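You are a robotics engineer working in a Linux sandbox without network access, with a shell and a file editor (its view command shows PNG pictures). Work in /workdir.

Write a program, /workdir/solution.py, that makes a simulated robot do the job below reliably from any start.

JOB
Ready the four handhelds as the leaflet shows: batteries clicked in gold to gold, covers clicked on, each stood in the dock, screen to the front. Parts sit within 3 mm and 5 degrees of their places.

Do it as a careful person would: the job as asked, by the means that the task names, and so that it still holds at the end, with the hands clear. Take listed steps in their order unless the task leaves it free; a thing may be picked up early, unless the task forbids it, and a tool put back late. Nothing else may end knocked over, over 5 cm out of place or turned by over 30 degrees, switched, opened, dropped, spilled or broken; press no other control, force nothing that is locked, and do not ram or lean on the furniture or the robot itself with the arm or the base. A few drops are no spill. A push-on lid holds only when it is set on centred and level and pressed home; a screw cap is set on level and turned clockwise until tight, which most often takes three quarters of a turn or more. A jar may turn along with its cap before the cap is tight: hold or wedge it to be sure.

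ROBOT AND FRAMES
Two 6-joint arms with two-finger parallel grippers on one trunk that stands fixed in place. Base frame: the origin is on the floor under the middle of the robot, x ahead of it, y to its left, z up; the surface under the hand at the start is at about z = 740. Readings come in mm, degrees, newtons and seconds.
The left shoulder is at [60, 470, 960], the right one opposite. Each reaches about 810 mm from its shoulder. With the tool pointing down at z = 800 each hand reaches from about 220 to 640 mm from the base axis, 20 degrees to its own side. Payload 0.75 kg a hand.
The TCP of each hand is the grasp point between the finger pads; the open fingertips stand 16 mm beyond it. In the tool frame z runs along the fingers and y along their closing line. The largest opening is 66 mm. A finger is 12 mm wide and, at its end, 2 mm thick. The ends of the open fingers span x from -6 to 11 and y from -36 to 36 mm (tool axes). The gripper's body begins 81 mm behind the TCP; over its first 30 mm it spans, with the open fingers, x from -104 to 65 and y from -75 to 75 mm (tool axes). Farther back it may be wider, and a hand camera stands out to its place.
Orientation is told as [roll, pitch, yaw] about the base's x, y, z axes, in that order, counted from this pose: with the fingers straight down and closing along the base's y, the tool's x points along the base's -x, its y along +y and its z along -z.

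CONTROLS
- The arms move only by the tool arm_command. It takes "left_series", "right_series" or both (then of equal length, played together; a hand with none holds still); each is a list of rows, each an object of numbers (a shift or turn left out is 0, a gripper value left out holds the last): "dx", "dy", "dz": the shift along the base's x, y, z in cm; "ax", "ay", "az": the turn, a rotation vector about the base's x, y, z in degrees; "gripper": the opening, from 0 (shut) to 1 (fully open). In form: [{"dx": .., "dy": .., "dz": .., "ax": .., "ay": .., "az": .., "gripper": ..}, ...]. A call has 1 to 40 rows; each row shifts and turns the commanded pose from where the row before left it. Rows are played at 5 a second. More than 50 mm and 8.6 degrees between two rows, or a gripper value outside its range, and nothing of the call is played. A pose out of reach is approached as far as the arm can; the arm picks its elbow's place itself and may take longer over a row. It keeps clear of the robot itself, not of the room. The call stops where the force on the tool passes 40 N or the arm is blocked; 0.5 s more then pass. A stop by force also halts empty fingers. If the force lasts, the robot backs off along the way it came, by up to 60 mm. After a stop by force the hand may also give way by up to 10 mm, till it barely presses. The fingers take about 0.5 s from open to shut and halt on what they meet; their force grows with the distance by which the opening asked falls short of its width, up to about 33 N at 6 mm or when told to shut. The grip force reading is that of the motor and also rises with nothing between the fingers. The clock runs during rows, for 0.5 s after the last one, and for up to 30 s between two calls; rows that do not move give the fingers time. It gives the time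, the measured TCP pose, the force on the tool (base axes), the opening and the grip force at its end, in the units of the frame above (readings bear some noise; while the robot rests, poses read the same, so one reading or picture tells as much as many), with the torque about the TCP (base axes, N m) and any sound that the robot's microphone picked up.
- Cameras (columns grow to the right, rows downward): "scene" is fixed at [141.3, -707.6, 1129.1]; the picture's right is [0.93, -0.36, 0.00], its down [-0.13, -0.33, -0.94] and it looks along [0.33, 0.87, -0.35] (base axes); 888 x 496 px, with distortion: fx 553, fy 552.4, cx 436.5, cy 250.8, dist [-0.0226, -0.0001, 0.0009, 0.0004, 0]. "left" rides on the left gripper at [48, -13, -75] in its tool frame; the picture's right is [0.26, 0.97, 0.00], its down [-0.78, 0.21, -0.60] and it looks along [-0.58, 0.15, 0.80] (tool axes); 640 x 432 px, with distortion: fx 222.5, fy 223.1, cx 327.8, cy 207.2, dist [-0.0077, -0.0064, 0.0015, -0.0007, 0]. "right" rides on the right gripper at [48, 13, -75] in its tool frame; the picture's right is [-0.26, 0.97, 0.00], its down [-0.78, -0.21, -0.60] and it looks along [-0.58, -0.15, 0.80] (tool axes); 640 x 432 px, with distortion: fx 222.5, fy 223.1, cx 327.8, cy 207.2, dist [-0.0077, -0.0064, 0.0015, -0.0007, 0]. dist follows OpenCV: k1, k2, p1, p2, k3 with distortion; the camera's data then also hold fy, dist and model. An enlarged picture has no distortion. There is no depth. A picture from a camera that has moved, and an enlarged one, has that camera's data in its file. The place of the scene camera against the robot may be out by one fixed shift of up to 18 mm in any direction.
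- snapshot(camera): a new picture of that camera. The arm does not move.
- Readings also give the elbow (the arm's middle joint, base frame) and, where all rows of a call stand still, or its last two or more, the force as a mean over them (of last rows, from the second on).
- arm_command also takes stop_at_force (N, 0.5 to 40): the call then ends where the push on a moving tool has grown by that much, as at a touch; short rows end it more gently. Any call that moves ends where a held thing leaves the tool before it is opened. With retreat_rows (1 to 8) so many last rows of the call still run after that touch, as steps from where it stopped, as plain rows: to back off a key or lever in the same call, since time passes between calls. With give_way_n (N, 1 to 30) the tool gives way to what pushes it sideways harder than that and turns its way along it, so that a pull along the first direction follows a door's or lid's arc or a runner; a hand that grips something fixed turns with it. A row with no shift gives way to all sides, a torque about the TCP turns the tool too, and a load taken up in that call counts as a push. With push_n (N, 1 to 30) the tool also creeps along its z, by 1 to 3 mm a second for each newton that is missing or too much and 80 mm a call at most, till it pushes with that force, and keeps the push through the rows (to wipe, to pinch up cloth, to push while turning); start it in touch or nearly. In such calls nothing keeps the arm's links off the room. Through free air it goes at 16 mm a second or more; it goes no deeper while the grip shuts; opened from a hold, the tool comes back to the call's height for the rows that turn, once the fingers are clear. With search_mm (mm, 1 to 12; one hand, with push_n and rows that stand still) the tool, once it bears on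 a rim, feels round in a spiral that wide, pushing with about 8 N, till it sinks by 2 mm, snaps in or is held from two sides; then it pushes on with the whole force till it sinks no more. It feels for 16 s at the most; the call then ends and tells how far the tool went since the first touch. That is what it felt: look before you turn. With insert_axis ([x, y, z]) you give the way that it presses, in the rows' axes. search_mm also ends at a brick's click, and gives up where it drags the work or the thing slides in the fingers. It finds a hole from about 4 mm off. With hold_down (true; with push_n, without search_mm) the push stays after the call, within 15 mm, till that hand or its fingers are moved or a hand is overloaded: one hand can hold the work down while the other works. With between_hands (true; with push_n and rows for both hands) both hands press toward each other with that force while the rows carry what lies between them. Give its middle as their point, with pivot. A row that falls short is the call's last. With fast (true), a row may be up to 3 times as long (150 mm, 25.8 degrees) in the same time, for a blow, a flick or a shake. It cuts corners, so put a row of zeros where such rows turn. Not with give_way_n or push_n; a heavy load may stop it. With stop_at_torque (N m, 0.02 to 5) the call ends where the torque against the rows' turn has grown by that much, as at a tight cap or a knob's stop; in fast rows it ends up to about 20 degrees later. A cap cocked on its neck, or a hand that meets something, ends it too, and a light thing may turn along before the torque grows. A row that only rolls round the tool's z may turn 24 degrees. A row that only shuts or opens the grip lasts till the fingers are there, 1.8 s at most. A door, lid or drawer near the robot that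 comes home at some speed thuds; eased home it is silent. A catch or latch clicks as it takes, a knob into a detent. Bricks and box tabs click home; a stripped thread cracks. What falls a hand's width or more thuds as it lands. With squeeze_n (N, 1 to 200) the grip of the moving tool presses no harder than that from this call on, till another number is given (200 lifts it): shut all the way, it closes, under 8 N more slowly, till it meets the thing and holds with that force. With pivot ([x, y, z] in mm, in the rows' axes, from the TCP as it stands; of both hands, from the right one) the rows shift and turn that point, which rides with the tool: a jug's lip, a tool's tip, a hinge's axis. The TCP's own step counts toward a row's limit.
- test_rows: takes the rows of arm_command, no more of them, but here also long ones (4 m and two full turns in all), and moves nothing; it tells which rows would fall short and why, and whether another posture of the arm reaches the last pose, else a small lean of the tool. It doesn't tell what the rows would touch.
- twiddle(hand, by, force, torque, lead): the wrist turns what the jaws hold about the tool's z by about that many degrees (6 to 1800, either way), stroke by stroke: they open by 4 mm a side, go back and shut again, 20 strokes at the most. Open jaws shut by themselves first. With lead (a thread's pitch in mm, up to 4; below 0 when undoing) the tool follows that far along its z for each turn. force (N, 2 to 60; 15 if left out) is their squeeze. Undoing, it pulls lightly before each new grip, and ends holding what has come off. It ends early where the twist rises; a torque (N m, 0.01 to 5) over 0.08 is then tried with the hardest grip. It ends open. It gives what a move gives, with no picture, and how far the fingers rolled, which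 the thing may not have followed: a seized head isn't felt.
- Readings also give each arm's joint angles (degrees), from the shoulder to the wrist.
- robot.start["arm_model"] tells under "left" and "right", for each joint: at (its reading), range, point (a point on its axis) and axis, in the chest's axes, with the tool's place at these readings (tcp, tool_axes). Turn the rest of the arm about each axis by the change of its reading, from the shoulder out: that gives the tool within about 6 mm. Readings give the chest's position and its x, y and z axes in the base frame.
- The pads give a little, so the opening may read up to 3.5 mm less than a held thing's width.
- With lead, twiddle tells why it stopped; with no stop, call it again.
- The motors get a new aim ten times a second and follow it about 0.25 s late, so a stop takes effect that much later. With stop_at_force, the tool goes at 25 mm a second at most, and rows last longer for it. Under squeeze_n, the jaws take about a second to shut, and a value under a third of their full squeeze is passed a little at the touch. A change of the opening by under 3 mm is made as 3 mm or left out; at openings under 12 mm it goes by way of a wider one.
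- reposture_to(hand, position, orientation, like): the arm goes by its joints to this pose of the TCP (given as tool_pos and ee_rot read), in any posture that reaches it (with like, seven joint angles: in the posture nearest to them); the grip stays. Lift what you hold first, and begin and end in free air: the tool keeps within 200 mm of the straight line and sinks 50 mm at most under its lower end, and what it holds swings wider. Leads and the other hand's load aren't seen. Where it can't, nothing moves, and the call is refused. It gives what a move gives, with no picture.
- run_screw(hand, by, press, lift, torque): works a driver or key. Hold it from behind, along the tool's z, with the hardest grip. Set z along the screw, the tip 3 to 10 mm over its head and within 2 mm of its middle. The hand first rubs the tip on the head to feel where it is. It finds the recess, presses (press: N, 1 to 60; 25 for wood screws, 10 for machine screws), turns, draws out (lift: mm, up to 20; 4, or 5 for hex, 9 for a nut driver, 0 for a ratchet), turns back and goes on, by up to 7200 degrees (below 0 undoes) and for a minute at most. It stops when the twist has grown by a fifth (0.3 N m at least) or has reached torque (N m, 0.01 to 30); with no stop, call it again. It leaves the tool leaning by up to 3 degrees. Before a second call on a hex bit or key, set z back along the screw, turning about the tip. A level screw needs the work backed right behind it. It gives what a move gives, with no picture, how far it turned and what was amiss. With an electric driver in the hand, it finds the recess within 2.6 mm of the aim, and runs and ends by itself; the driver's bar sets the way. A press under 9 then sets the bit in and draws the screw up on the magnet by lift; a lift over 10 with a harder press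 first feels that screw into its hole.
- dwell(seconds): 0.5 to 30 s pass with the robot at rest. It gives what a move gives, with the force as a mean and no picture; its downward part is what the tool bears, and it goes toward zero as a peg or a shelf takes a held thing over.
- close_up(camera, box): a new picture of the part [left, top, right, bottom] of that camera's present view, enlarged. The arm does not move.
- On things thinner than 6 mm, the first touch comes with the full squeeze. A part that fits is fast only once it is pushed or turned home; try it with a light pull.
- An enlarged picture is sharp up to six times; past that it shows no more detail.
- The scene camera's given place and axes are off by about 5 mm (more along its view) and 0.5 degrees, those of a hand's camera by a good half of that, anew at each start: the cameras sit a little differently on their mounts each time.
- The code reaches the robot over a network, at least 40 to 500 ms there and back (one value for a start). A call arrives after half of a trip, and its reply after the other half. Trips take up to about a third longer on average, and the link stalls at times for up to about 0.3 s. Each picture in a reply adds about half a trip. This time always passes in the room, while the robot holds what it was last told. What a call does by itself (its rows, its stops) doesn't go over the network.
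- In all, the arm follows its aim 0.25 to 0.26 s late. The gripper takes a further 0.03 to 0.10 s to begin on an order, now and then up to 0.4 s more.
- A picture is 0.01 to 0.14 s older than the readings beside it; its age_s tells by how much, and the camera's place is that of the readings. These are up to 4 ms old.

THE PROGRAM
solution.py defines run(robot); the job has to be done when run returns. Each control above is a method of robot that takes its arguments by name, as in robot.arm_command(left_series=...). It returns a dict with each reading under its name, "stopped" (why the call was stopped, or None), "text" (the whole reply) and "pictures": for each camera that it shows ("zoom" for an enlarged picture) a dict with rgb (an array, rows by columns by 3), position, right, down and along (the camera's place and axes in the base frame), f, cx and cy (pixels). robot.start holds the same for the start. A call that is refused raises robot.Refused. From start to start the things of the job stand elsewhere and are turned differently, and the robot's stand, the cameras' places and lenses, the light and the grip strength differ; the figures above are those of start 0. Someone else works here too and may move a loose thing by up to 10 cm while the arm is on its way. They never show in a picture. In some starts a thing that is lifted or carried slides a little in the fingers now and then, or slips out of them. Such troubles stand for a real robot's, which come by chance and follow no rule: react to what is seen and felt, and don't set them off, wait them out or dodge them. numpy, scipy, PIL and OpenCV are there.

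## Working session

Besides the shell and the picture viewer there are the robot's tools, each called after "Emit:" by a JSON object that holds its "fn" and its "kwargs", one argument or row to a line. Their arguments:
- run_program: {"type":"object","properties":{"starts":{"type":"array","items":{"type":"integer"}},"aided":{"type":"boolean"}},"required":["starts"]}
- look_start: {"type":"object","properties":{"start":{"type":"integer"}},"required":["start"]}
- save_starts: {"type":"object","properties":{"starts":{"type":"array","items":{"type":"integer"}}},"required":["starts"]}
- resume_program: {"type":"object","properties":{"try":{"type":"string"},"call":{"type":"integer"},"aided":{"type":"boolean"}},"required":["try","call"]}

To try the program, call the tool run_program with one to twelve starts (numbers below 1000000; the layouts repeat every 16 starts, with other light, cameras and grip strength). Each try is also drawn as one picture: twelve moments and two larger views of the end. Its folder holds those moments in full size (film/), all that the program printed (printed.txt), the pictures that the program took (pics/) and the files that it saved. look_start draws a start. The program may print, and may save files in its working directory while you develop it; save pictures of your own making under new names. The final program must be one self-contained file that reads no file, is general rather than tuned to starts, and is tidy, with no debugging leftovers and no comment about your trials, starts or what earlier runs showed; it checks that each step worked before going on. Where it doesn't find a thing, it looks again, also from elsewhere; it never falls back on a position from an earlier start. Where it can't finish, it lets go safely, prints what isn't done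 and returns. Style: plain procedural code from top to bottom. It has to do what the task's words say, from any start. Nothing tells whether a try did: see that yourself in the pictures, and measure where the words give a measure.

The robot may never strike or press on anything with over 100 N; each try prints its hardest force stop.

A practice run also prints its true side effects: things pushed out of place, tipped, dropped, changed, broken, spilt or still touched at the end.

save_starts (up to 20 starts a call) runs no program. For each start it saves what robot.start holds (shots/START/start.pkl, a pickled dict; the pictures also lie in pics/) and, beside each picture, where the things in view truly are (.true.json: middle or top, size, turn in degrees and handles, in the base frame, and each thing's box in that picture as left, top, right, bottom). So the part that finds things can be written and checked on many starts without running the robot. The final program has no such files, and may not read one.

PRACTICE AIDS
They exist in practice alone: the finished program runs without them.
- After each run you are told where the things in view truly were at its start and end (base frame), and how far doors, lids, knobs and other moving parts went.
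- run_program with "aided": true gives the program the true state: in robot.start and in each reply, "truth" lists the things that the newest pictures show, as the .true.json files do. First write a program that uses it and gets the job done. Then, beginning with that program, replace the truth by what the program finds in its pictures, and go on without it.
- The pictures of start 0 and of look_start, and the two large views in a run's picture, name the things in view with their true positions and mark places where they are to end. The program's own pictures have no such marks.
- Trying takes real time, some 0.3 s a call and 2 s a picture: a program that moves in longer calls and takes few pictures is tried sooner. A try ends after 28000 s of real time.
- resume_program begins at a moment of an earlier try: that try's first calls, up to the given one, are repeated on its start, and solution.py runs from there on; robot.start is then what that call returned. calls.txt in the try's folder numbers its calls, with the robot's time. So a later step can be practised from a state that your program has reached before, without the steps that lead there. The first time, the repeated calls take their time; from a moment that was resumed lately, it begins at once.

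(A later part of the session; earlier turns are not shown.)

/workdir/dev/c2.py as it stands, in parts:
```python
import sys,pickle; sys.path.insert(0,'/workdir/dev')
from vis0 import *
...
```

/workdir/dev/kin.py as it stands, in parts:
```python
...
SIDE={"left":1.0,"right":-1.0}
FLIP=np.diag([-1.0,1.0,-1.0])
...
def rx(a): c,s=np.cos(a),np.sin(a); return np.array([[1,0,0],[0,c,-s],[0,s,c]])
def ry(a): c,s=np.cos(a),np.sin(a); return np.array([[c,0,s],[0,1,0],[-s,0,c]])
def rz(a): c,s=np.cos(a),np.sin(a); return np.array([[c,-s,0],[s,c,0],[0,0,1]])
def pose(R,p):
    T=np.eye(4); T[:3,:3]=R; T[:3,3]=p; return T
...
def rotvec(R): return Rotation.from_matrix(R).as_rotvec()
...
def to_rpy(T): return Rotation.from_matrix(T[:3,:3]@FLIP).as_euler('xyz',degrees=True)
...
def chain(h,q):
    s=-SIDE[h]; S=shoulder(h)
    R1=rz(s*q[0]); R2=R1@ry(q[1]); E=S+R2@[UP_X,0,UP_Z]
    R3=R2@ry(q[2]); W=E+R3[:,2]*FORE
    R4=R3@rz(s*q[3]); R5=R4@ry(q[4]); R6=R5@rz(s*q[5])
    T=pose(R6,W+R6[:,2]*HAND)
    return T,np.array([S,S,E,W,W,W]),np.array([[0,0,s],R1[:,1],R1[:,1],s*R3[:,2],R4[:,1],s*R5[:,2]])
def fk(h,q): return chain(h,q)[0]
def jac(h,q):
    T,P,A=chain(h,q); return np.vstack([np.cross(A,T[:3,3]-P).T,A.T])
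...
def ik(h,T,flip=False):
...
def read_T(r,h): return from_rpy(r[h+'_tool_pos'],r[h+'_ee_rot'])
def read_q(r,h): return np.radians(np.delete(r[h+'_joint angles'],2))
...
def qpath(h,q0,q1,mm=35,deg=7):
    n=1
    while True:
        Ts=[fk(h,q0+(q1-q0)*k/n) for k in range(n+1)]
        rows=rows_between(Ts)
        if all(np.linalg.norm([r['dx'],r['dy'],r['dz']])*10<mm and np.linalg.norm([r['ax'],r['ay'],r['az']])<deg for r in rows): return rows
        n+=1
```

```bash
cd /workdir; cat > solution.py <<'E'
import sys,pickle; sys.path.insert(0,'/workdir/dev')
from kin import *
def run(robot):
    log=[]
    def tool(p,yaw,pitch,roll=0): return pose(rz(np.radians(yaw))@ry(np.radians(pitch))@rx(np.radians(roll))@FLIP,p)
    for h,p in (('left',[330,60,850]),('right',[330,-250,850])):
        T=tool(p,0,0); q=ik(h,T)
        r=robot.reposture_to(hand=h,position=list(T[:3,3]),orientation=list(to_rpy(T)),like=list(np.insert(np.degrees(q),2,0)))
        def step(d,wait=1):
            nonlocal q
            q2=q+np.radians(d); r=robot.arm_command(**{h+'_series':qpath(h,q,q2)+[{}]*wait}); q=q2
            log.append(dict(h=h,qc=q.copy(),r={k:v for k,v in r.items() if k!='truth'}))
        for sg,n in ((1,12),(-1,20),(1,16)):
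            for i in range(n): step(np.array([1,1,-1,1,1,1])*0.15*sg)
        for i in range(3): step(np.zeros(6),10)
        for sg in (-1,-1,-1,1,1,1,-1,1): step(np.array([1,1,-1,1,1,1])*1.5*sg)
        for i in range(2): step(np.zeros(6),10)
        robot.reposture_to(hand=h,position=[330,400*SIDE[h],950],orientation=[0,0,0])
    pickle.dump(log,open('log.pkl','wb'))
E
cat >> dev/kin.py <<'E'
def fine_q(r,h):
    q0=read_q(r,h); T=read_T(r,h); Tq,P,A=chain(h,q0)
    J=np.vstack([np.eye(6)/np.radians(.05),np.cross(A,Tq[:3,3]-P).T/.25,A.T/np.radians(.06),(np.cross(A,P[2]-P)*(np.arange(6)<2)[:,None]).T/.12])
    y=np.r_[np.zeros(6),(T[:3,3]-Tq[:3,3])/.25,rotvec(T[:3,:3]@Tq[:3,:3].T)/np.radians(.06),(r[h+'_elbow']-P[2])/.12]
    return q0+np.linalg.lstsq(J,y,rcond=None)[0]
E
```

```text
(no output)
```

Emit:
{"fn": "run_program", "kwargs": {
  "starts": [2]
}}

```text
start 2: the program ran to its end; ended at 148 s after 126 calls; force stops 0; side effects: none; picture: runs/007_start2/film.png
truly, at the start (base frame, mm): charging dock middle [557.0, 74.0, 771.0], turned -105.0 degrees; handheld middle [312.0, 230.0, 750.0], turned -82.0 degrees; handheld middle [296.0, 121.0, 750.0], turned -97.0 degrees; handheld middle [316.0, 12.0, 750.0], turned -88.0 degrees; handheld middle [313.0, -87.0, 750.0], turned -75.0 degrees; battery middle [335.0, 373.0, 747.0], turned -39.0 degrees; battery cover middle [298.0, -198.0, 746.0], turned 151.0 degrees; battery middle [454.0, 377.0, 747.0], turned -169.0 degrees; battery cover middle [415.0, -373.0, 746.0], turned -97.0 degrees; battery middle [546.0, 374.0, 747.0], turned 61.0 degrees; battery cover middle [532.0, -185.0, 746.0], turned -54.0 degrees; battery middle [374.0, 520.0, 747.0], turned 91.0 degrees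; battery cover middle [392.0, -266.0, 746.0], turned -100.0 degrees
truly, at the end (base frame, mm): charging dock middle [557.0, 74.0, 771.0], turned -105.0 degrees; handheld middle [312.0, 230.0, 750.0], turned -82.0 degrees; handheld middle [296.0, 121.0, 750.0], turned -97.0 degrees; handheld middle [316.0, 12.0, 750.0], turned -88.0 degrees; handheld middle [313.0, -87.0, 750.0], turned -75.0 degrees; battery middle [335.0, 373.0, 747.0], turned -39.0 degrees; battery cover middle [298.0, -198.0, 746.0], turned 151.0 degrees; battery middle [454.0, 377.0, 747.0], turned -169.0 degrees; battery cover middle [415.0, -373.0, 746.0], turned -97.0 degrees; battery middle [546.0, 374.0, 747.0], turned 61.0 degrees; battery cover middle [532.0, -185.0, 746.0], turned -54.0 degrees; battery middle [374.0, 520.0, 747.0], turned 91.0 degrees; battery cover middle [392.0, -266.0, 746.0], turned -100.0 degrees
```

```bash
cd /workdir; cat > dev/j1.py <<'E'
import sys,pickle,glob; sys.path.insert(0,'/workdir/dev')
from kin import *
np.set_printoptions(precision=2,suppress=True,linewidth=220,sign=' ',floatmode='fixed')
L=pickle.load(open(sorted(glob.glob('runs/*/log.pkl'))[-1],'rb'))
q0=None
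for e in L:
    h=e['h']
    if h!='left': continue
    r=e['r']; q=fine_q(r,h); q0=q if q0 is None else q0
    tau=jac(h,q).T@np.r_[np.array(r[h+'_force'])/1000,r[h+'_ft_torque']]
    print(np.degrees(q-q0),np.degrees(e['qc']-q),tau,np.array(r[h+'_tool_pos'])-fk(h,q)[:3,3] if len(sys.argv)>1 else '')
E
python3 dev/j1.py
```

```text
[ 0.00  0.00  0.00  0.00  0.00  0.00] [ 0.28 -0.53 -0.53 -0.14  0.09  0.19] [-0.52  0.02  1.10 -0.26  0.76 -0.04] 
[ 0.14 -0.04  0.04 -0.02 -0.00  0.02] [ 0.29 -0.34 -0.72  0.03  0.24  0.32] [-0.33 -0.64  0.49 -0.23  0.69 -0.06] 
[ 0.30  0.15 -0.01  0.02 -0.00  0.14] [ 0.28 -0.38 -0.81  0.14  0.39  0.36] [ 0.01  0.40  1.98 -0.06  1.33 -0.07] 
[ 0.43  0.75 -0.68  0.31  0.97  0.19] [ 0.31 -0.83 -0.30  0.01 -0.44  0.45] [-0.31  0.92  2.83 -0.21  1.68 -0.08] 
[ 0.58  0.99 -0.95  0.29  1.00  0.22] [ 0.30 -0.92 -0.18  0.18 -0.32  0.58] [ 0.17  0.99  2.82 -0.01  1.68 -0.08] 
[ 0.83  1.16 -1.09  0.50  1.29  0.84] [ 0.20 -0.94 -0.19  0.12 -0.45  0.10] [-0.28  0.61  2.63 -0.24  1.69 -0.09] 
[ 0.98  1.23 -1.21  0.59  1.27  1.05] [ 0.21 -0.86 -0.21  0.18 -0.29  0.05] [ 0.34  0.28  1.91 -0.02  1.38 -0.11] 
[ 1.05  1.26 -1.19  0.80  1.28  1.10] [ 0.28 -0.74 -0.39  0.11 -0.15  0.15] [-0.01  0.29  1.64 -0.15  1.08 -0.08] 
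[ 1.17  1.46 -1.25  0.95  1.29  1.12] [ 0.32 -0.79 -0.48  0.11 -0.01  0.27] [ 0.12  0.30  1.92 -0.10  1.31 -0.10] 
[ 1.36  1.42 -1.24  1.11  1.47  1.23] [ 0.28 -0.60 -0.64  0.11 -0.04  0.32] [-0.21  0.59  2.14 -0.24  1.37 -0.11] 
[ 1.50  1.54 -1.30  1.30  1.49  1.31] [ 0.29 -0.57 -0.73  0.06  0.10  0.38] [ 0.08  0.25  1.90 -0.07  1.31 -0.06] 
[ 1.63  1.81 -1.53  1.41  1.67  1.45] [ 0.31 -0.69 -0.65  0.10  0.06  0.40] [-0.22  0.13  1.87 -0.24  1.34 -0.12] 
[ 1.63  1.80 -1.66  1.42  1.86  1.45] [ 0.15 -0.83 -0.36 -0.05 -0.28  0.25] [-0.06  0.82  2.75 -0.16  1.73 -0.05] 
[ 1.64  1.81 -1.69  1.30  1.83  1.43] [-0.01 -0.99 -0.19 -0.08 -0.39  0.11] [ 0.70  0.20  1.00  0.29  0.75  0.00] 
[ 1.64  1.81 -1.70  1.31  1.80  1.43] [-0.16 -1.14 -0.03 -0.25 -0.52 -0.03] [ 0.57 -0.08 -0.18  0.36 -0.07  0.07] 
[ 1.64  1.82 -1.58  0.83  1.33  1.43] [-0.31 -1.30  0.00  0.09 -0.20 -0.18] [ 0.04 -0.88 -1.84  0.10 -1.02  0.05] 
[ 1.45  1.72 -1.45  0.82  1.30  1.43] [-0.27 -1.35  0.02 -0.05 -0.31 -0.34] [-0.10 -0.34 -0.66  0.07 -0.41  0.08] 
[ 1.22  1.76 -1.51  0.80  1.37  1.27] [-0.18 -1.54  0.23 -0.18 -0.53 -0.32] [ 0.02 -0.38 -1.37  0.15 -0.95  0.13] 
[ 1.08  1.81 -1.01  0.71  0.59  0.72] [-0.19 -1.74 -0.11 -0.25  0.09  0.08] [ 0.24 -0.72 -2.40  0.15 -1.47  0.06] 
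[ 0.91  1.74 -0.90  0.69  0.59  0.54] [-0.17 -1.82 -0.08 -0.38 -0.06  0.11] [ 0.14 -0.32 -2.54  0.15 -1.76  0.06] 
[ 0.72  1.75 -0.89  0.70  0.60  0.34] [-0.14 -1.98  0.07 -0.53 -0.22  0.15] [-0.25  0.74 -1.29  0.00 -1.34  0.10] 
[ 0.62  1.56 -0.62  0.26  0.18  0.29] [-0.18 -1.94 -0.05 -0.25  0.05  0.05] [ 0.14 -0.02 -2.41  0.13 -1.77  0.01] 
[ 0.54  1.52 -0.40  0.22 -0.02  0.31] [-0.25 -2.05 -0.13 -0.36  0.10 -0.11] [ 0.42 -0.17 -2.70  0.26 -1.92  0.04] 
[ 0.29  1.45 -0.38  0.22 -0.01  0.13] [-0.16 -2.13 -0.00 -0.50 -0.05 -0.09] [ 0.56  0.38 -2.03  0.33 -1.74  0.09] 
[ 0.29  1.06  0.12 -0.29 -0.35  0.14] [-0.30 -1.88 -0.34 -0.15  0.13 -0.25] [-0.00  0.49 -1.89  0.10 -1.70  0.08] 
[-0.01  1.02  0.12 -0.35 -0.30 -0.09] [-0.15 -2.00 -0.20 -0.24 -0.07 -0.17] [ 0.01  0.77 -1.94  0.15 -1.83  0.11] 
[-0.01  0.74  0.22 -0.85 -0.43 -0.18] [-0.30 -1.87 -0.15  0.11 -0.09 -0.23] [-0.07 -0.50 -2.91  0.03 -1.94  0.01] 
[-0.14  0.77  0.21 -0.87 -0.53 -0.18] [-0.33 -2.05  0.01 -0.02 -0.14 -0.37] [ 0.43 -0.04 -2.61  0.21 -1.90  0.03] 
[-0.34  0.52  0.69 -0.86 -0.69 -0.25] [-0.28 -1.95 -0.32 -0.17 -0.12 -0.46] [ 0.48  0.14 -2.49  0.29 -1.90  0.11] 
[-0.35  0.22  0.99 -1.31 -1.02 -0.55] [-0.42 -1.80 -0.47  0.12  0.05 -0.31] [-0.25  0.11 -2.40  0.02 -1.81  0.09] 
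[-0.62  0.18  1.01 -1.31 -0.91 -0.78] [-0.29 -1.91 -0.34 -0.03 -0.20 -0.23] [ 0.01  0.83 -1.06  0.15 -1.20  0.12] 
[-0.95 -0.30  1.43 -1.35 -1.53 -1.04] [-0.12 -1.58 -0.60 -0.13  0.27 -0.12] [-0.04  0.81 -1.16  0.03 -1.26  0.06] 
[-0.95 -0.30  1.43 -1.36 -1.53 -1.04] [ 0.03 -1.42 -0.75  0.02  0.41  0.03] [ 0.01  0.65 -1.20  0.01 -1.16  0.01] 
[-0.95 -0.31  1.41 -1.08 -1.51 -1.05] [ 0.19 -1.27 -0.89 -0.10  0.55  0.19] [ 0.35  0.66 -0.44  0.07 -0.68  0.00] 
[-0.92 -0.31  1.37 -1.13 -0.82 -0.97] [ 0.30 -1.11 -1.00  0.09  0.00  0.26] [ 0.24  1.15  1.86  0.06  0.84 -0.07] 
[-0.89 -0.32  0.90 -0.91 -0.39 -0.90] [ 0.43 -0.95 -0.67  0.03 -0.27  0.34] [-0.14  1.20  2.32 -0.14  1.18 -0.06] 
[-0.70 -0.37  0.87 -0.93 -0.39 -0.80] [ 0.38 -0.76 -0.80  0.20 -0.13  0.39] [ 0.07  0.59  1.70 -0.09  1.01 -0.09] 
[-0.49 -0.26  0.75 -0.92 -0.43 -0.60] [ 0.33 -0.72 -0.83  0.33  0.06  0.34] [-0.24  0.30  1.08 -0.17  0.76 -0.06] 
[-0.49 -0.25  0.61 -0.40 -0.38 -0.47] [ 0.47 -0.58 -0.84 -0.04  0.17  0.36] [-0.11  0.75  2.56 -0.03  1.56 -0.06] 
[-0.32 -0.32  0.65 -0.20 -0.13 -0.37] [ 0.46 -0.35 -1.03 -0.08  0.07  0.42] [-0.04  0.48  2.20 -0.09  1.38 -0.05] 
[-0.14 -0.23  0.57 -0.22 -0.15 -0.18] [ 0.42 -0.30 -1.10  0.08  0.23  0.37] [-0.02 -0.11  1.60 -0.14  1.31 -0.08] 
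[ 0.02  0.02  0.32  0.01  0.06 -0.20] [ 0.41 -0.39 -1.00 -0.00  0.18  0.54] [ 0.11  0.47  2.45 -0.06  1.59 -0.07] 
[ 0.25  0.03  0.31  0.20  0.15 -0.04] [ 0.33 -0.26 -1.14 -0.04  0.23  0.53] [-0.36  0.61  1.97 -0.26  1.17 -0.08] 
[ 0.52  0.10  0.24  0.23  0.18  0.14] [ 0.22 -0.17 -1.22  0.08  0.35  0.50] [-0.26 -0.07  1.16 -0.18  0.97 -0.06] 
[ 0.53  0.29  0.22  0.51  0.20  0.54] [ 0.35 -0.22 -1.35 -0.05  0.49  0.25] [ 0.36  0.03  1.47 -0.04  1.06 -0.12] 
[ 0.70  0.26  0.22  0.69  0.30  0.54] [ 0.33 -0.03 -1.50 -0.07  0.54  0.41] [ 0.06 -0.42  1.81 -0.13  1.52 -0.10] 
[ 0.98  0.38  0.19  0.69  0.28  0.83] [ 0.21 -0.01 -1.62  0.08  0.70  0.27] [-0.68 -0.36  0.97 -0.36  0.95 -0.09] 
[ 1.28  0.87 -0.40  0.87  1.00  1.24] [ 0.05 -0.35 -1.18  0.04  0.14  0.01] [-0.34  0.74  2.63 -0.25  1.64 -0.06] 
[ 1.27  1.05 -0.62  0.91  1.10  1.23] [ 0.06 -0.53 -0.96 -0.00  0.03  0.02] [-0.08  1.14  2.56 -0.11  1.42 -0.05] 
[ 1.27  1.08 -0.68  0.92  1.11  1.23] [ 0.06 -0.56 -0.90 -0.00  0.02  0.02] [-0.01  0.43  1.99 -0.07  1.29 -0.03] 
[ 1.28  1.08 -0.70  0.94  1.08  1.22] [ 0.06 -0.56 -0.87 -0.02  0.05  0.02] [ 0.14  0.20  1.50 -0.02  1.00 -0.05] 
[-0.00  0.71  0.37 -0.42 -0.50  0.03] [-0.17 -1.69 -0.45 -0.16  0.14 -0.29] [ 0.13  0.17 -2.40  0.15 -1.81  0.09] 
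[-1.44 -0.25  0.92 -1.97 -1.18 -1.49] [-0.22 -2.22  0.50 -0.12 -0.69 -0.27] [-0.07  0.02 -2.70 -0.01 -1.98 -0.00] 
[-2.98 -1.82  2.71 -3.28 -3.23 -2.75] [-0.19 -2.16  0.22 -0.30 -0.13 -0.51] [ 0.06  0.06 -2.69  0.07 -1.97  0.09] 
[-1.64 -1.69  2.06 -2.18 -1.92 -1.95] [-0.02 -0.79 -0.64  0.10  0.05  0.19] [-0.01  0.61  2.26 -0.07  1.35 -0.11] 
[-0.14 -0.52  0.98 -0.68 -0.73 -0.54] [-0.02 -0.46 -1.06  0.09  0.36  0.28] [ 0.10  0.64  2.62 -0.03  1.64 -0.04] 
[ 1.13  0.94 -0.59  0.83  1.28  1.08] [ 0.21 -0.42 -0.99  0.09 -0.14  0.16] [-0.24  0.35  2.28 -0.19  1.56 -0.06] 
[-0.05  1.00  0.09 -0.60 -0.22  0.00] [-0.12 -1.98 -0.17  0.01 -0.15 -0.26] [ 0.30 -0.30 -2.76  0.20 -1.91  0.10] 
[ 1.06  0.99 -0.29  0.80  0.80  0.84] [ 0.28 -0.47 -1.29  0.11  0.34  0.41] [ 0.00  0.48  2.24 -0.10  1.45 -0.07] 
[ 1.08  1.00 -0.36  0.82  0.79  0.84] [ 0.26 -0.47 -1.21  0.10  0.34  0.40] [-0.05  0.43  2.27 -0.19  1.51 -0.13] 
[ 1.09  1.02 -0.40  0.83  0.77  0.85] [ 0.25 -0.49 -1.18  0.09  0.36  0.40] [-0.32  0.49  1.53 -0.23  0.91 -0.08] 
```

```bash
cd /workdir; ls; ls dev runs; cat dev/kin.py; cat solution.py
```

```text
dev
pics
runs
shots
solution.py
start0
dev:
__pycache__
c1.py
c2.py
c3.py
f1.py
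f2.py
j1.py
k0.py
k1.py
kin.py
mont.py
shape.py
t1.py
vis0.py

runs:
002_start0
003_start1
004_start1
005_start1
005_start4
005_start7
005_start8
006_start2
006_start27
006_start9
007_start2
import numpy as np
from scipy.spatial.transform import Rotation
SIDE={"left":1.0,"right":-1.0}
FLIP=np.diag([-1.0,1.0,-1.0])
UP_X,UP_Z,FORE,HAND=59.55,300.0,300.0,199.8
QLO=np.radians([-175,-104,2,-175,-105,-175]); QHI=np.radians([175,70,178,175,126,175])
def rx(a): c,s=np.cos(a),np.sin(a); return np.array([[1,0,0],[0,c,-s],[0,s,c]])
def ry(a): c,s=np.cos(a),np.sin(a); return np.array([[c,0,s],[0,1,0],[-s,0,c]])
def rz(a): c,s=np.cos(a),np.sin(a); return np.array([[c,-s,0],[s,c,0],[0,0,1]])
def pose(R,p):
    T=np.eye(4); T[:3,:3]=R; T[:3,3]=p; return T
def inv(T): return pose(T[:3,:3].T,-T[:3,:3].T@T[:3,3])
def rotvec(R): return Rotation.from_matrix(R).as_rotvec()
def rot(v): return Rotation.from_rotvec(v).as_matrix()
def from_rpy(p,rpy): return pose(Rotation.from_euler('xyz',rpy,degrees=True).as_matrix()@FLIP,p)
def to_rpy(T): return Rotation.from_matrix(T[:3,:3]@FLIP).as_euler('xyz',degrees=True)
def shoulder(h): return np.array([60.0,470.0*SIDE[h],960.0])
def chain(h,q):
    s=-SIDE[h]; S=shoulder(h)
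    R1=rz(s*q[0]); R2=R1@ry(q[1]); E=S+R2@[UP_X,0,UP_Z]
    R3=R2@ry(q[2]); W=E+R3[:,2]*FORE
    R4=R3@rz(s*q[3]); R5=R4@ry(q[4]); R6=R5@rz(s*q[5])
    T=pose(R6,W+R6[:,2]*HAND)
    return T,np.array([S,S,E,W,W,W]),np.array([[0,0,s],R1[:,1],R1[:,1],s*R3[:,2],R4[:,1],s*R5[:,2]])
def fk(h,q): return chain(h,q)[0]
def jac(h,q):
    T,P,A=chain(h,q); return np.vstack([np.cross(A,T[:3,3]-P).T,A.T])
def wrap(a): return (a+np.pi)%(2*np.pi)-np.pi
def ik(h,T,flip=False):
    s=-SIDE[h]; W=T[:3,3]-HAND*T[:3,2]-shoulder(h)
    a1=np.arctan2(W[1],W[0]); r=np.hypot(W[0],W[1])
    L1=np.hypot(UP_X,UP_Z); b=np.arctan2(UP_X,UP_Z)
    c=(r*r+W[2]**2-L1*L1-FORE*FORE)/(2*L1*FORE)
    if abs(c)>=1: return None
    g=np.arccos(c); q2=np.arctan2(r,W[2])-np.arctan2(FORE*np.sin(g),L1+FORE*np.cos(g))-b; q3=g+b
    M=(rz(a1)@ry(q2+q3)).T@T[:3,:3]
    q5=np.arccos(np.clip(M[2,2],-1,1)); a4=np.arctan2(M[1,2],M[0,2]); a6=np.arctan2(M[2,1],-M[2,0])
    if flip: q5=-q5; a4=wrap(a4+np.pi); a6=wrap(a6+np.pi)
    return np.array([s*a1,q2,q3,s*a4,q5,s*a6])
def read_T(r,h): return from_rpy(r[h+'_tool_pos'],r[h+'_ee_rot'])
def read_q(r,h): return np.radians(np.delete(r[h+'_joint angles'],2))
def rows_between(Ts):
    out=[]
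    for A,B in zip(Ts[:-1],Ts[1:]):
        d=(B[:3,3]-A[:3,3])/10; w=np.degrees(rotvec(B[:3,:3]@A[:3,:3].T))
        out.append(dict(zip(("dx","dy","dz","ax","ay","az"),map(float,np.r_[d,w]))))
    return out
def qpath(h,q0,q1,mm=35,deg=7):
    n=1
    while True:
        Ts=[fk(h,q0+(q1-q0)*k/n) for k in range(n+1)]
        rows=rows_between(Ts)
        if all(np.linalg.norm([r['dx'],r['dy'],r['dz']])*10<mm and np.linalg.norm([r['ax'],r['ay'],r['az']])<deg for r in rows): return rows
        n+=1
def fine_q(r,h):
    q0=read_q(r,h); T=read_T(r,h); Tq,P,A=chain(h,q0)
    J=np.vstack([np.eye(6)/np.radians(.05),np.cross(A,Tq[:3,3]-P).T/.25,A.T/np.radians(.06),(np.cross(A,P[2]-P)*(np.arange(6)<2)[:,None]).T/.12])
    y=np.r_[np.zeros(6),(T[:3,3]-Tq[:3,3])/.25,rotvec(T[:3,:3]@Tq[:3,:3].T)/np.radians(.06),(r[h+'_elbow']-P[2])/.12]
    return q0+np.linalg.lstsq(J,y,rcond=None)[0]
import sys,pickle; sys.path.insert(0,'/workdir/dev')
from kin import *
def run(robot):
    log=[]
    def tool(p,yaw,pitch,roll=0): return pose(rz(np.radians(yaw))@ry(np.radians(pitch))@rx(np.radians(roll))@FLIP,p)
    for h,p in (('left',[330,60,850]),('right',[330,-250,850])):
        T=tool(p,0,0); q=ik(h,T)
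        r=robot.reposture_to(hand=h,position=list(T[:3,3]),orientation=list(to_rpy(T)),like=list(np.insert(np.degrees(q),2,0)))
        def step(d,wait=1):
            nonlocal q
            q2=q+np.radians(d); r=robot.arm_command(**{h+'_series':qpath(h,q,q2)+[{}]*wait}); q=q2
            log.append(dict(h=h,qc=q.copy(),r={k:v for k,v in r.items() if k!='truth'}))
        for sg,n in ((1,12),(-1,20),(1,16)):
            for i in range(n): step(np.array([1,1,-1,1,1,1])*0.15*sg)
        for i in range(3): step(np.zeros(6),10)
        for sg in (-1,-1,-1,1,1,1,-1,1): step(np.array([1,1,-1,1,1,1])*1.5*sg)
        for i in range(2): step(np.zeros(6),10)
        robot.reposture_to(hand=h,position=[330,400*SIDE[h],950],orientation=[0,0,0])
    pickle.dump(log,open('log.pkl','wb'))
```

```bash
cd /workdir; cat dev/vis0.py; cat dev/c3.py
```

```text
import numpy as np, cv2
from kin import *
CH={'yellow':0,'blue':1,'light':2}
def make_view(pic):
    rgb=pic['rgb']; f=pic['f']
    if 'dist' in pic:
        K=np.array([[f,0,pic['cx']],[0,pic['fy'],pic['cy']],[0,0,1]]); K2=K.copy(); K2[1,1]=f
        rgb=cv2.undistort(rgb,K,np.array(pic['dist'],float),None,K2)
    a=cv2.GaussianBlur(rgb.astype(np.float32),(0,0),0.8)
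    s=a.sum(2)+30
    ch=np.dstack([3*((a[...,0]+a[...,1])/2-a[...,2])/s, 3*(a[...,2]-(a[...,0]+a[...,1])/2)/s, np.log(s)])
    M=np.array([pic['right'],pic['down'],pic['along']]).T
    U,_,V=np.linalg.svd(M)
    return dict(rgb=rgb,ch=ch,f=f,c=np.array([pic['cx'],pic['cy']]),cam=pose(U@V,pic['position']),free=np.ones(rgb.shape[:2],bool))
def proj(v,X): return X[...,:2]/np.maximum(X[...,2:],1e-3)*v['f']+v['c']
def xf(T,P): return np.asarray(P)@T[:3,:3].T+T[:3,3]
def box_edges(T,size,r,ch,sign,skip=()):
    """silhouette edges of a rounded box"""
    E=[]; h=np.array(size)/2-r; I=np.eye(3)
    for k in range(3):
        i,j=(k+1)%3,(k+2)%3
        for si in (-1,1):
            for sj in (-1,1):
                n1,n2=si*I[i],sj*I[j]
                if any(np.allclose(n,s) for n in (n1,n2) for s in skip): continue
                m=n1*h[i]+n2*h[j]
                E.append((xf(T,m-I[k]*h[k]),xf(T,m+I[k]*h[k]),r,T[:3,:3]@n1,T[:3,:3]@n2,1,CH[ch],sign))
    return E
def mark_edges(T,cx,cy,w,l,z,ch,sign,sides=(0,1,2,3)):
    """edges of a rectangle on the face z of frame T (face looks along +z)"""
    E=[]
    for k,(a,b,o) in enumerate([((1,-1),(1,1),(1,0)),((-1,-1),(-1,1),(-1,0)),((-1,1),(1,1),(0,1)),((-1,-1),(1,-1),(0,-1))]):
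        if k in sides:
            E.append((xf(T,[cx+a[0]*w/2,cy+a[1]*l/2,z]),xf(T,[cx+b[0]*w/2,cy+b[1]*l/2,z]),0.0,T[:3,2],T[:3,:3]@[o[0],o[1],0],0,CH[ch],sign))
    return E
def pack(E,step=3.0,counts=None):
    X,Tn,ids,cn=[],[],[],[]
    for k,e in enumerate(E):
        L=np.linalg.norm(e[1]-e[0]); n=counts[k] if counts else max(2,int(L/step)); cn.append(n)
        u=(np.arange(n)+0.75)/(n+0.5)
        X.append(e[0]+u[:,None]*(e[1]-e[0])); ids+= [k]*n
    ids=np.array(ids); col=lambda i:np.array([e[i] for e in E])[ids]
    t=col(1)-col(0); t/=np.linalg.norm(t,axis=1)[:,None]
    return dict(X=np.vstack(X),t=t,r=col(2),n1=col(3),n2=col(4),sil=col(5)==1,ch=col(6),sign=col(7),id=ids,counts=cn)
def hidden(C,X,boxes):
    out=np.zeros(len(X),bool)
    for T,size in boxes:
        Ti=inv(T); a=xf(Ti,C); d=xf(Ti,X)-a; d[np.abs(d)<1e-9]=1e-9; h=np.array(size)/2
        t0=(-h-a)/d; t1=(h-a)/d
        lo=np.minimum(t0,t1).max(1); hi=np.maximum(t0,t1).min(1)
        out|=(lo<hi)&(lo<1)&(hi>0)
    return out
def contour(v,m,T):
    R=T[:3,:3]; X=xf(T,m['X']); t=m['t']@R.T; n1=m['n1']@R.T; n2=m['n2']@R.T
    d=X/np.linalg.norm(X,axis=1)[:,None]
    a,b=(n1*d).sum(1),(n2*d).sum(1)
    vis=np.where(m['sil'],a*b<0,a<-0.12)&(X[:,2]>15)
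    n=np.cross(t,d); n/=np.linalg.norm(n,axis=1)[:,None]+1e-9
    n*=np.sign((n*np.where(m['sil'][:,None],n1+n2,n2)).sum(1))[:,None]
    P=X+n*m['r'][:,None]; uv=proj(v,P)
    g=n[:,:2]/(np.linalg.norm(n[:,:2],axis=1)[:,None]+1e-9)
    H,W=v['free'].shape
    vis&=(uv[:,0]>3)&(uv[:,0]<W-4)&(uv[:,1]>3)&(uv[:,1]<H-4)
    vis&=v['free'][np.clip(uv[:,1],0,H-1).astype(int),np.clip(uv[:,0],0,W-1).astype(int)]
    if m.get('boxes'): vis&=~hidden(inv(T)[:3,3],xf(inv(T),P),m['boxes'])
    return vis,uv,g,n
def search(v,m,T,R,thr=0.03):
    vis,uv,g,n=contour(v,m,T); i=np.nonzero(vis)[0]
    if len(i)==0: return i,np.zeros((0,2)),np.zeros((0,3)),0
    s=np.arange(-R-2,R+3,dtype=np.float32); prof=0
    for o in (-1.5,0,1.5):
        p=(uv[i]+o*g[i][:,::-1]*[1,-1])[:,None]+s[None,:,None]*g[i][:,None]
        prof=prof+cv2.remap(v['ch'],p.astype(np.float32),None,cv2.INTER_LINEAR,borderMode=cv2.BORDER_REPLICATE)/3
    prof=prof[np.arange(len(i)),:,m['ch'][i]]*m['sign'][i][:,None]
    G=(prof[:,:-2]-prof[:,2:])/2; s=s[1:-1]
    c=G[:,1:-1]; peak=(c>=G[:,:-2])&(c>G[:,2:])&(c>thr)
    sc=np.where(peak,np.sqrt(np.maximum(c,0))*np.exp(-0.5*(s[1:-1]/R)**2),0)
    k=sc.argmax(1); j=np.arange(len(i)); ok=sc[j,k]>0
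    a,b,cc=G[j,k],G[j,k+1],G[j,k+2]
    off=s[1:-1][k]+0.5*(a-cc)/np.minimum(a-2*b+cc,-1e-9)
    return i[ok],(uv[i]+off[:,None]*g[i])[ok],n[i][ok],len(i)
def resid(v,m,T,i,uv,n0):
    X=xf(T,m['X'][i]); t=m['t'][i]@T[:3,:3].T
    ray=np.c_[(uv-v['c'])/v['f'],np.ones(len(i))]
    n=np.cross(t,ray); n/=np.linalg.norm(n,axis=1)[:,None]; n*=np.sign((n*n0).sum(1))[:,None]
    k=v['f']/X[:,2]/np.linalg.norm(n[:,:2],axis=1)
    return ((n*X).sum(1)+m['r'][i])*k, n*k[:,None], X
def fit(v,m,T0,ranges=(24,16,10,6,4,3),sp=15,sr=4):
    T=T0.copy(); W0=np.diag(1/np.r_[[sp]*3,[np.radians(sr)]*3]**2)
    for R in ranges:
        i,uv,n0,nv=search(v,m,T,R)
        if len(i)<8: return T,0,0,9
        for it in range(4):
            e,n,X=resid(v,m,T,i,uv,n0)
            J=np.c_[n,np.cross(X-T[:3,3],n)]
            sg=max(0.6,R/(3+2*it)); w=1/(1+(e/sg)**2)/sg**2/4
            d0=np.r_[T[:3,3]-T0[:3,3],rotvec(T[:3,:3]@T0[:3,:3].T)]
            d=-np.linalg.solve(J.T@(J*w[:,None])+W0,J.T@(w*e)+W0@d0)
            T=pose(rot(d[3:])@T[:3,:3],T[:3,3]+d[:3])
    e=resid(v,m,T,i,uv,n0)[0]
    return T,(np.abs(e)<1.5).sum(),nv,np.median(np.abs(e))
def draw(im,v,m,T,col=(0,255,0),R=0):
    vis,uv,g,n=contour(v,m,T)
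    for p in uv[vis]: cv2.circle(im,tuple(np.round(p*16).astype(int)),14,col,-1,cv2.LINE_AA,4)
    return im
I4=np.eye(4)
def at(x,y,z,R=np.eye(3)): return pose(R,[x,y,z])
PAR={'battery':dict(r=1.2,lw=22,ll=31,ly=-7,cw=6,cl=10,cp=10,w=36,l=58,h=14),
     'handheld':dict(r=3,bw=37,bl=59,by=6,bd=6,lw=34,ll=12,ly=-52,cw=6,cl=9,cp=10,cy=29,w=56,l=148,h=20),
     'battery cover':dict(r=2,sw=24,sl=1.6,sp=6,sz=0.3,w=45,l=67,h=12.5),
     'charging dock':dict(r=4,w=364,l=106,h=14,z0=2,pitch=86,tilt=12,cw=70,cd=35,cr=1.5,ty=10,tz=60,nw=14,nh=14,nz=-18)}
def model(name,p):
    if name=='battery':
        E=box_edges(I4,(p['w'],p['l'],p['h']),p['r'],'blue',1)+mark_edges(I4,0,p['ly'],p['lw'],p['ll'],p['h']/2+.1,'blue',-1)
        for k in (-1,0,1): E+=mark_edges(I4,k*p['cp'],p['l']/2-p['cl']/2,p['cw'],p['cl'],p['h']/2+.2,'blue',-1,(0,1,3))
        return E,[]
    if name=='handheld':
        z=p['h']/2
        E=box_edges(I4,(p['w'],p['l'],p['h']),p['r'],'yellow',1)+mark_edges(I4,0,p['ly'],p['lw'],p['ll'],z+.1,'yellow',-1)
        E+=mark_edges(I4,0,p['by'],p['bw'],p['bl'],z-p['bd'],'yellow',-1)+mark_edges(I4,0,p['by'],p['bw']+.6,p['bl']+.6,z,'yellow',-1)[:0]
        for k in (-1,0,1): E+=mark_edges(I4,k*p['cp'],p['cy'],p['cw'],p['cl'],z-p['bd']+.3,'light',1)
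        B=[(at(s*(p['bw']/2+4.2),0,z-2),(8,100,4)) for s in (-1,1)]+[(at(0,p['by']+s*(p['bl']/2+4.2),z-2),(50,8,4)) for s in (-1,1)]
        return E,B
    if name=='battery cover':
        E=box_edges(I4,(p['w'],p['l'],p['h']),p['r'],'light',-1)
        for k in range(-2,3): E+=mark_edges(I4,0,k*p['sp'],p['sw'],p['sl'],p['h']/2+p['sz'],'light',1)
        return E,[]
    if name=='charging dock':
        Tb=at(0,0,p['z0']+p['h']/2); E=box_edges(Tb,(p['w'],p['l'],p['h']),p['r'],'light',-1); B=[]
        for k in range(4):
            C=at((k-1.5)*p['pitch'],p['ty'],p['tz'],rx(-np.radians(p['tilt'])))
            Tc=C@at(0,0,-21)
            E+=box_edges(Tc,(p['cw'],p['cd'],42),p['cr'],'light',-1,skip=[(0,0,-1)])
            B.append((Tc,(p['cw']-2.5,p['cd']-2.5,39.5)))
            E+=mark_edges(C@at(0,-p['cd']/2-.1,p['nz'],rx(np.pi/2)),0,0,p['nw'],p['nh'],0,'light',-1)
        return E,B
def build(name,p,counts=None):
    E,B=model(name,p); m=pack(E,3.0 if name!='charging dock' else 4.0,counts); m['boxes']=B; return m
def truth_pose(t):
    c=np.array(t['centre'],float)
    if t['name']=='charging dock': c[2]=740
    if t['name']=='battery cover': c[2]=746.3
    return pose(rz(np.radians(t['yaw'])),c)
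PAR['battery'].update(r=1.4,lw=22.2,ll=30.2,ly=-8,cw=6.1,cl=11,cp=10)
PAR['handheld'].update(r=4.5,bw=36.6,bl=58.4,by=6.2,bd=5.1,lw=34.1,ll=12.1,ly=-52,cw=6.1,cl=9.1,cy=29.5,w=55.8)
PAR['battery cover'].update(r=1.5,sz=0.5,sl=1.6)
PAR['charging dock'].update(pitch=88,cw=72,cd=36,ty=4,tz=59.3,nz=-17.3,h=16)
import sys,pickle; sys.path.insert(0,'/workdir/dev')
from vis0 import *
np.set_printoptions(precision=2,suppress=True,linewidth=220)
R2=pickle.load(open('/tmp/cal2.pkl','rb'))
def mount(h):
    s=SIDE[h]; M=np.array([[0.256*s,0.967,0],[-0.7755,0.205*s,-0.597],[-0.577,0.153*s,0.802]]).T
    U,_,V=np.linalg.svd(M); return pose(U@V,[48.3,-13*s,-74.4])
D=np.pi/180
def grav(h,q):
    T,P,A=chain(h,q); W=P[3];E=P[2];S=P[0]
    ms=[(0.8,(S+E)/2,1),(0.75,(E+W)/2,2),(0.75,W+T[:3,:3]@[-10,0,85],5)]
    return np.array([sum(m*9.81e-3*np.cross(c-P[j],[0,0,-1])@A[j] for m,c,l in ms if l>=j) for j in range(6)])
def cols(h,r):
    q=read_q(r['r'],h); T,P,A=chain(h,q); C=r['given']; c=C[:3,3]
    Jq=np.vstack([np.cross(A,c-P).T,A.T/D])*D
    Rt=T[:3,:3]; Z=np.zeros((3,3)); I=np.eye(3); g=grav(h,q)
    e=np.degrees(r['qc']-q)
    S=shoulder(h)
    return dict(off=Jq,mt=np.vstack([Rt,Z]),mr=np.vstack([Z,Rt]),grav=(Jq*g)[:,1:5],bt=np.vstack([I,Z]),br=np.vstack([np.cross(I,c-S).T*D,I])[:,:2],
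        lash=Jq*np.sign(e+np.array([0,.9,.45,0,.1,0])), sg=(Jq*np.tanh(g/.05))[:,[3,4,5]],gain=Jq*q,sin=np.hstack([Jq*np.sin(q),Jq*np.cos(q)]),tq=Jq*e)
for s in R2:
  for h in ('left','right'):
    res=[r for r in R2[s] if r['h']==h]
    Y=np.array([np.r_[r['C'][:3,3]-r['given'][:3,3],rotvec(r['C'][:3,:3]@r['given'][:3,:3].T)/D] for r in res]); Cs=[cols(h,r) for r in res]
    sc=np.array([1,1,1,D,D,D]); Ws=[np.linalg.cholesky(np.linalg.inv(np.linalg.inv(r['info']*np.outer(sc,sc))+np.diag([.3,.3,.3,.05,.05,.05])**2)).T for r in res]
    print(s,h,len(res),'raw',np.sqrt((Y**2).mean(0)))
    for keys in (['off','mt'],['off','mt','mr','bt'],['off','mt','mr','bt','grav'],['off','mt','mr','bt','grav','lash'],['off','mt','mr','bt','grav','sg'],['off','mt','mr','bt','grav','gain'],['off','mt','mr','bt','grav','sin']):
        As=[np.hstack([c[k] for k in keys]) for c in Cs]; A=np.vstack([W@a for W,a in zip(Ws,As)]); y=np.concatenate([W@y for W,y in zip(Ws,Y)])
        pr=np.concatenate([[1/dict(mr=.3,mt=4).get(k,3)]*Cs[0][k].shape[1] for k in keys])
        x=np.linalg.lstsq(np.vstack([A,np.diag(pr)]),np.r_[y,0*pr],rcond=None)[0]; E=Y-np.array([a@x for a in As])
        n=np.cumsum([0]+[Cs[0][k].shape[1] for k in keys])
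        print('   ',keys[-1],'chi %.2f'%np.sqrt(((A@x-y)**2).mean()),np.sqrt((E**2).mean(0)),*([x[n[i]:n[i+1]] for i in range(len(keys))] if keys[-1]=='grav' else [x[n[-2]:]] if len(keys)>5 else []))
```

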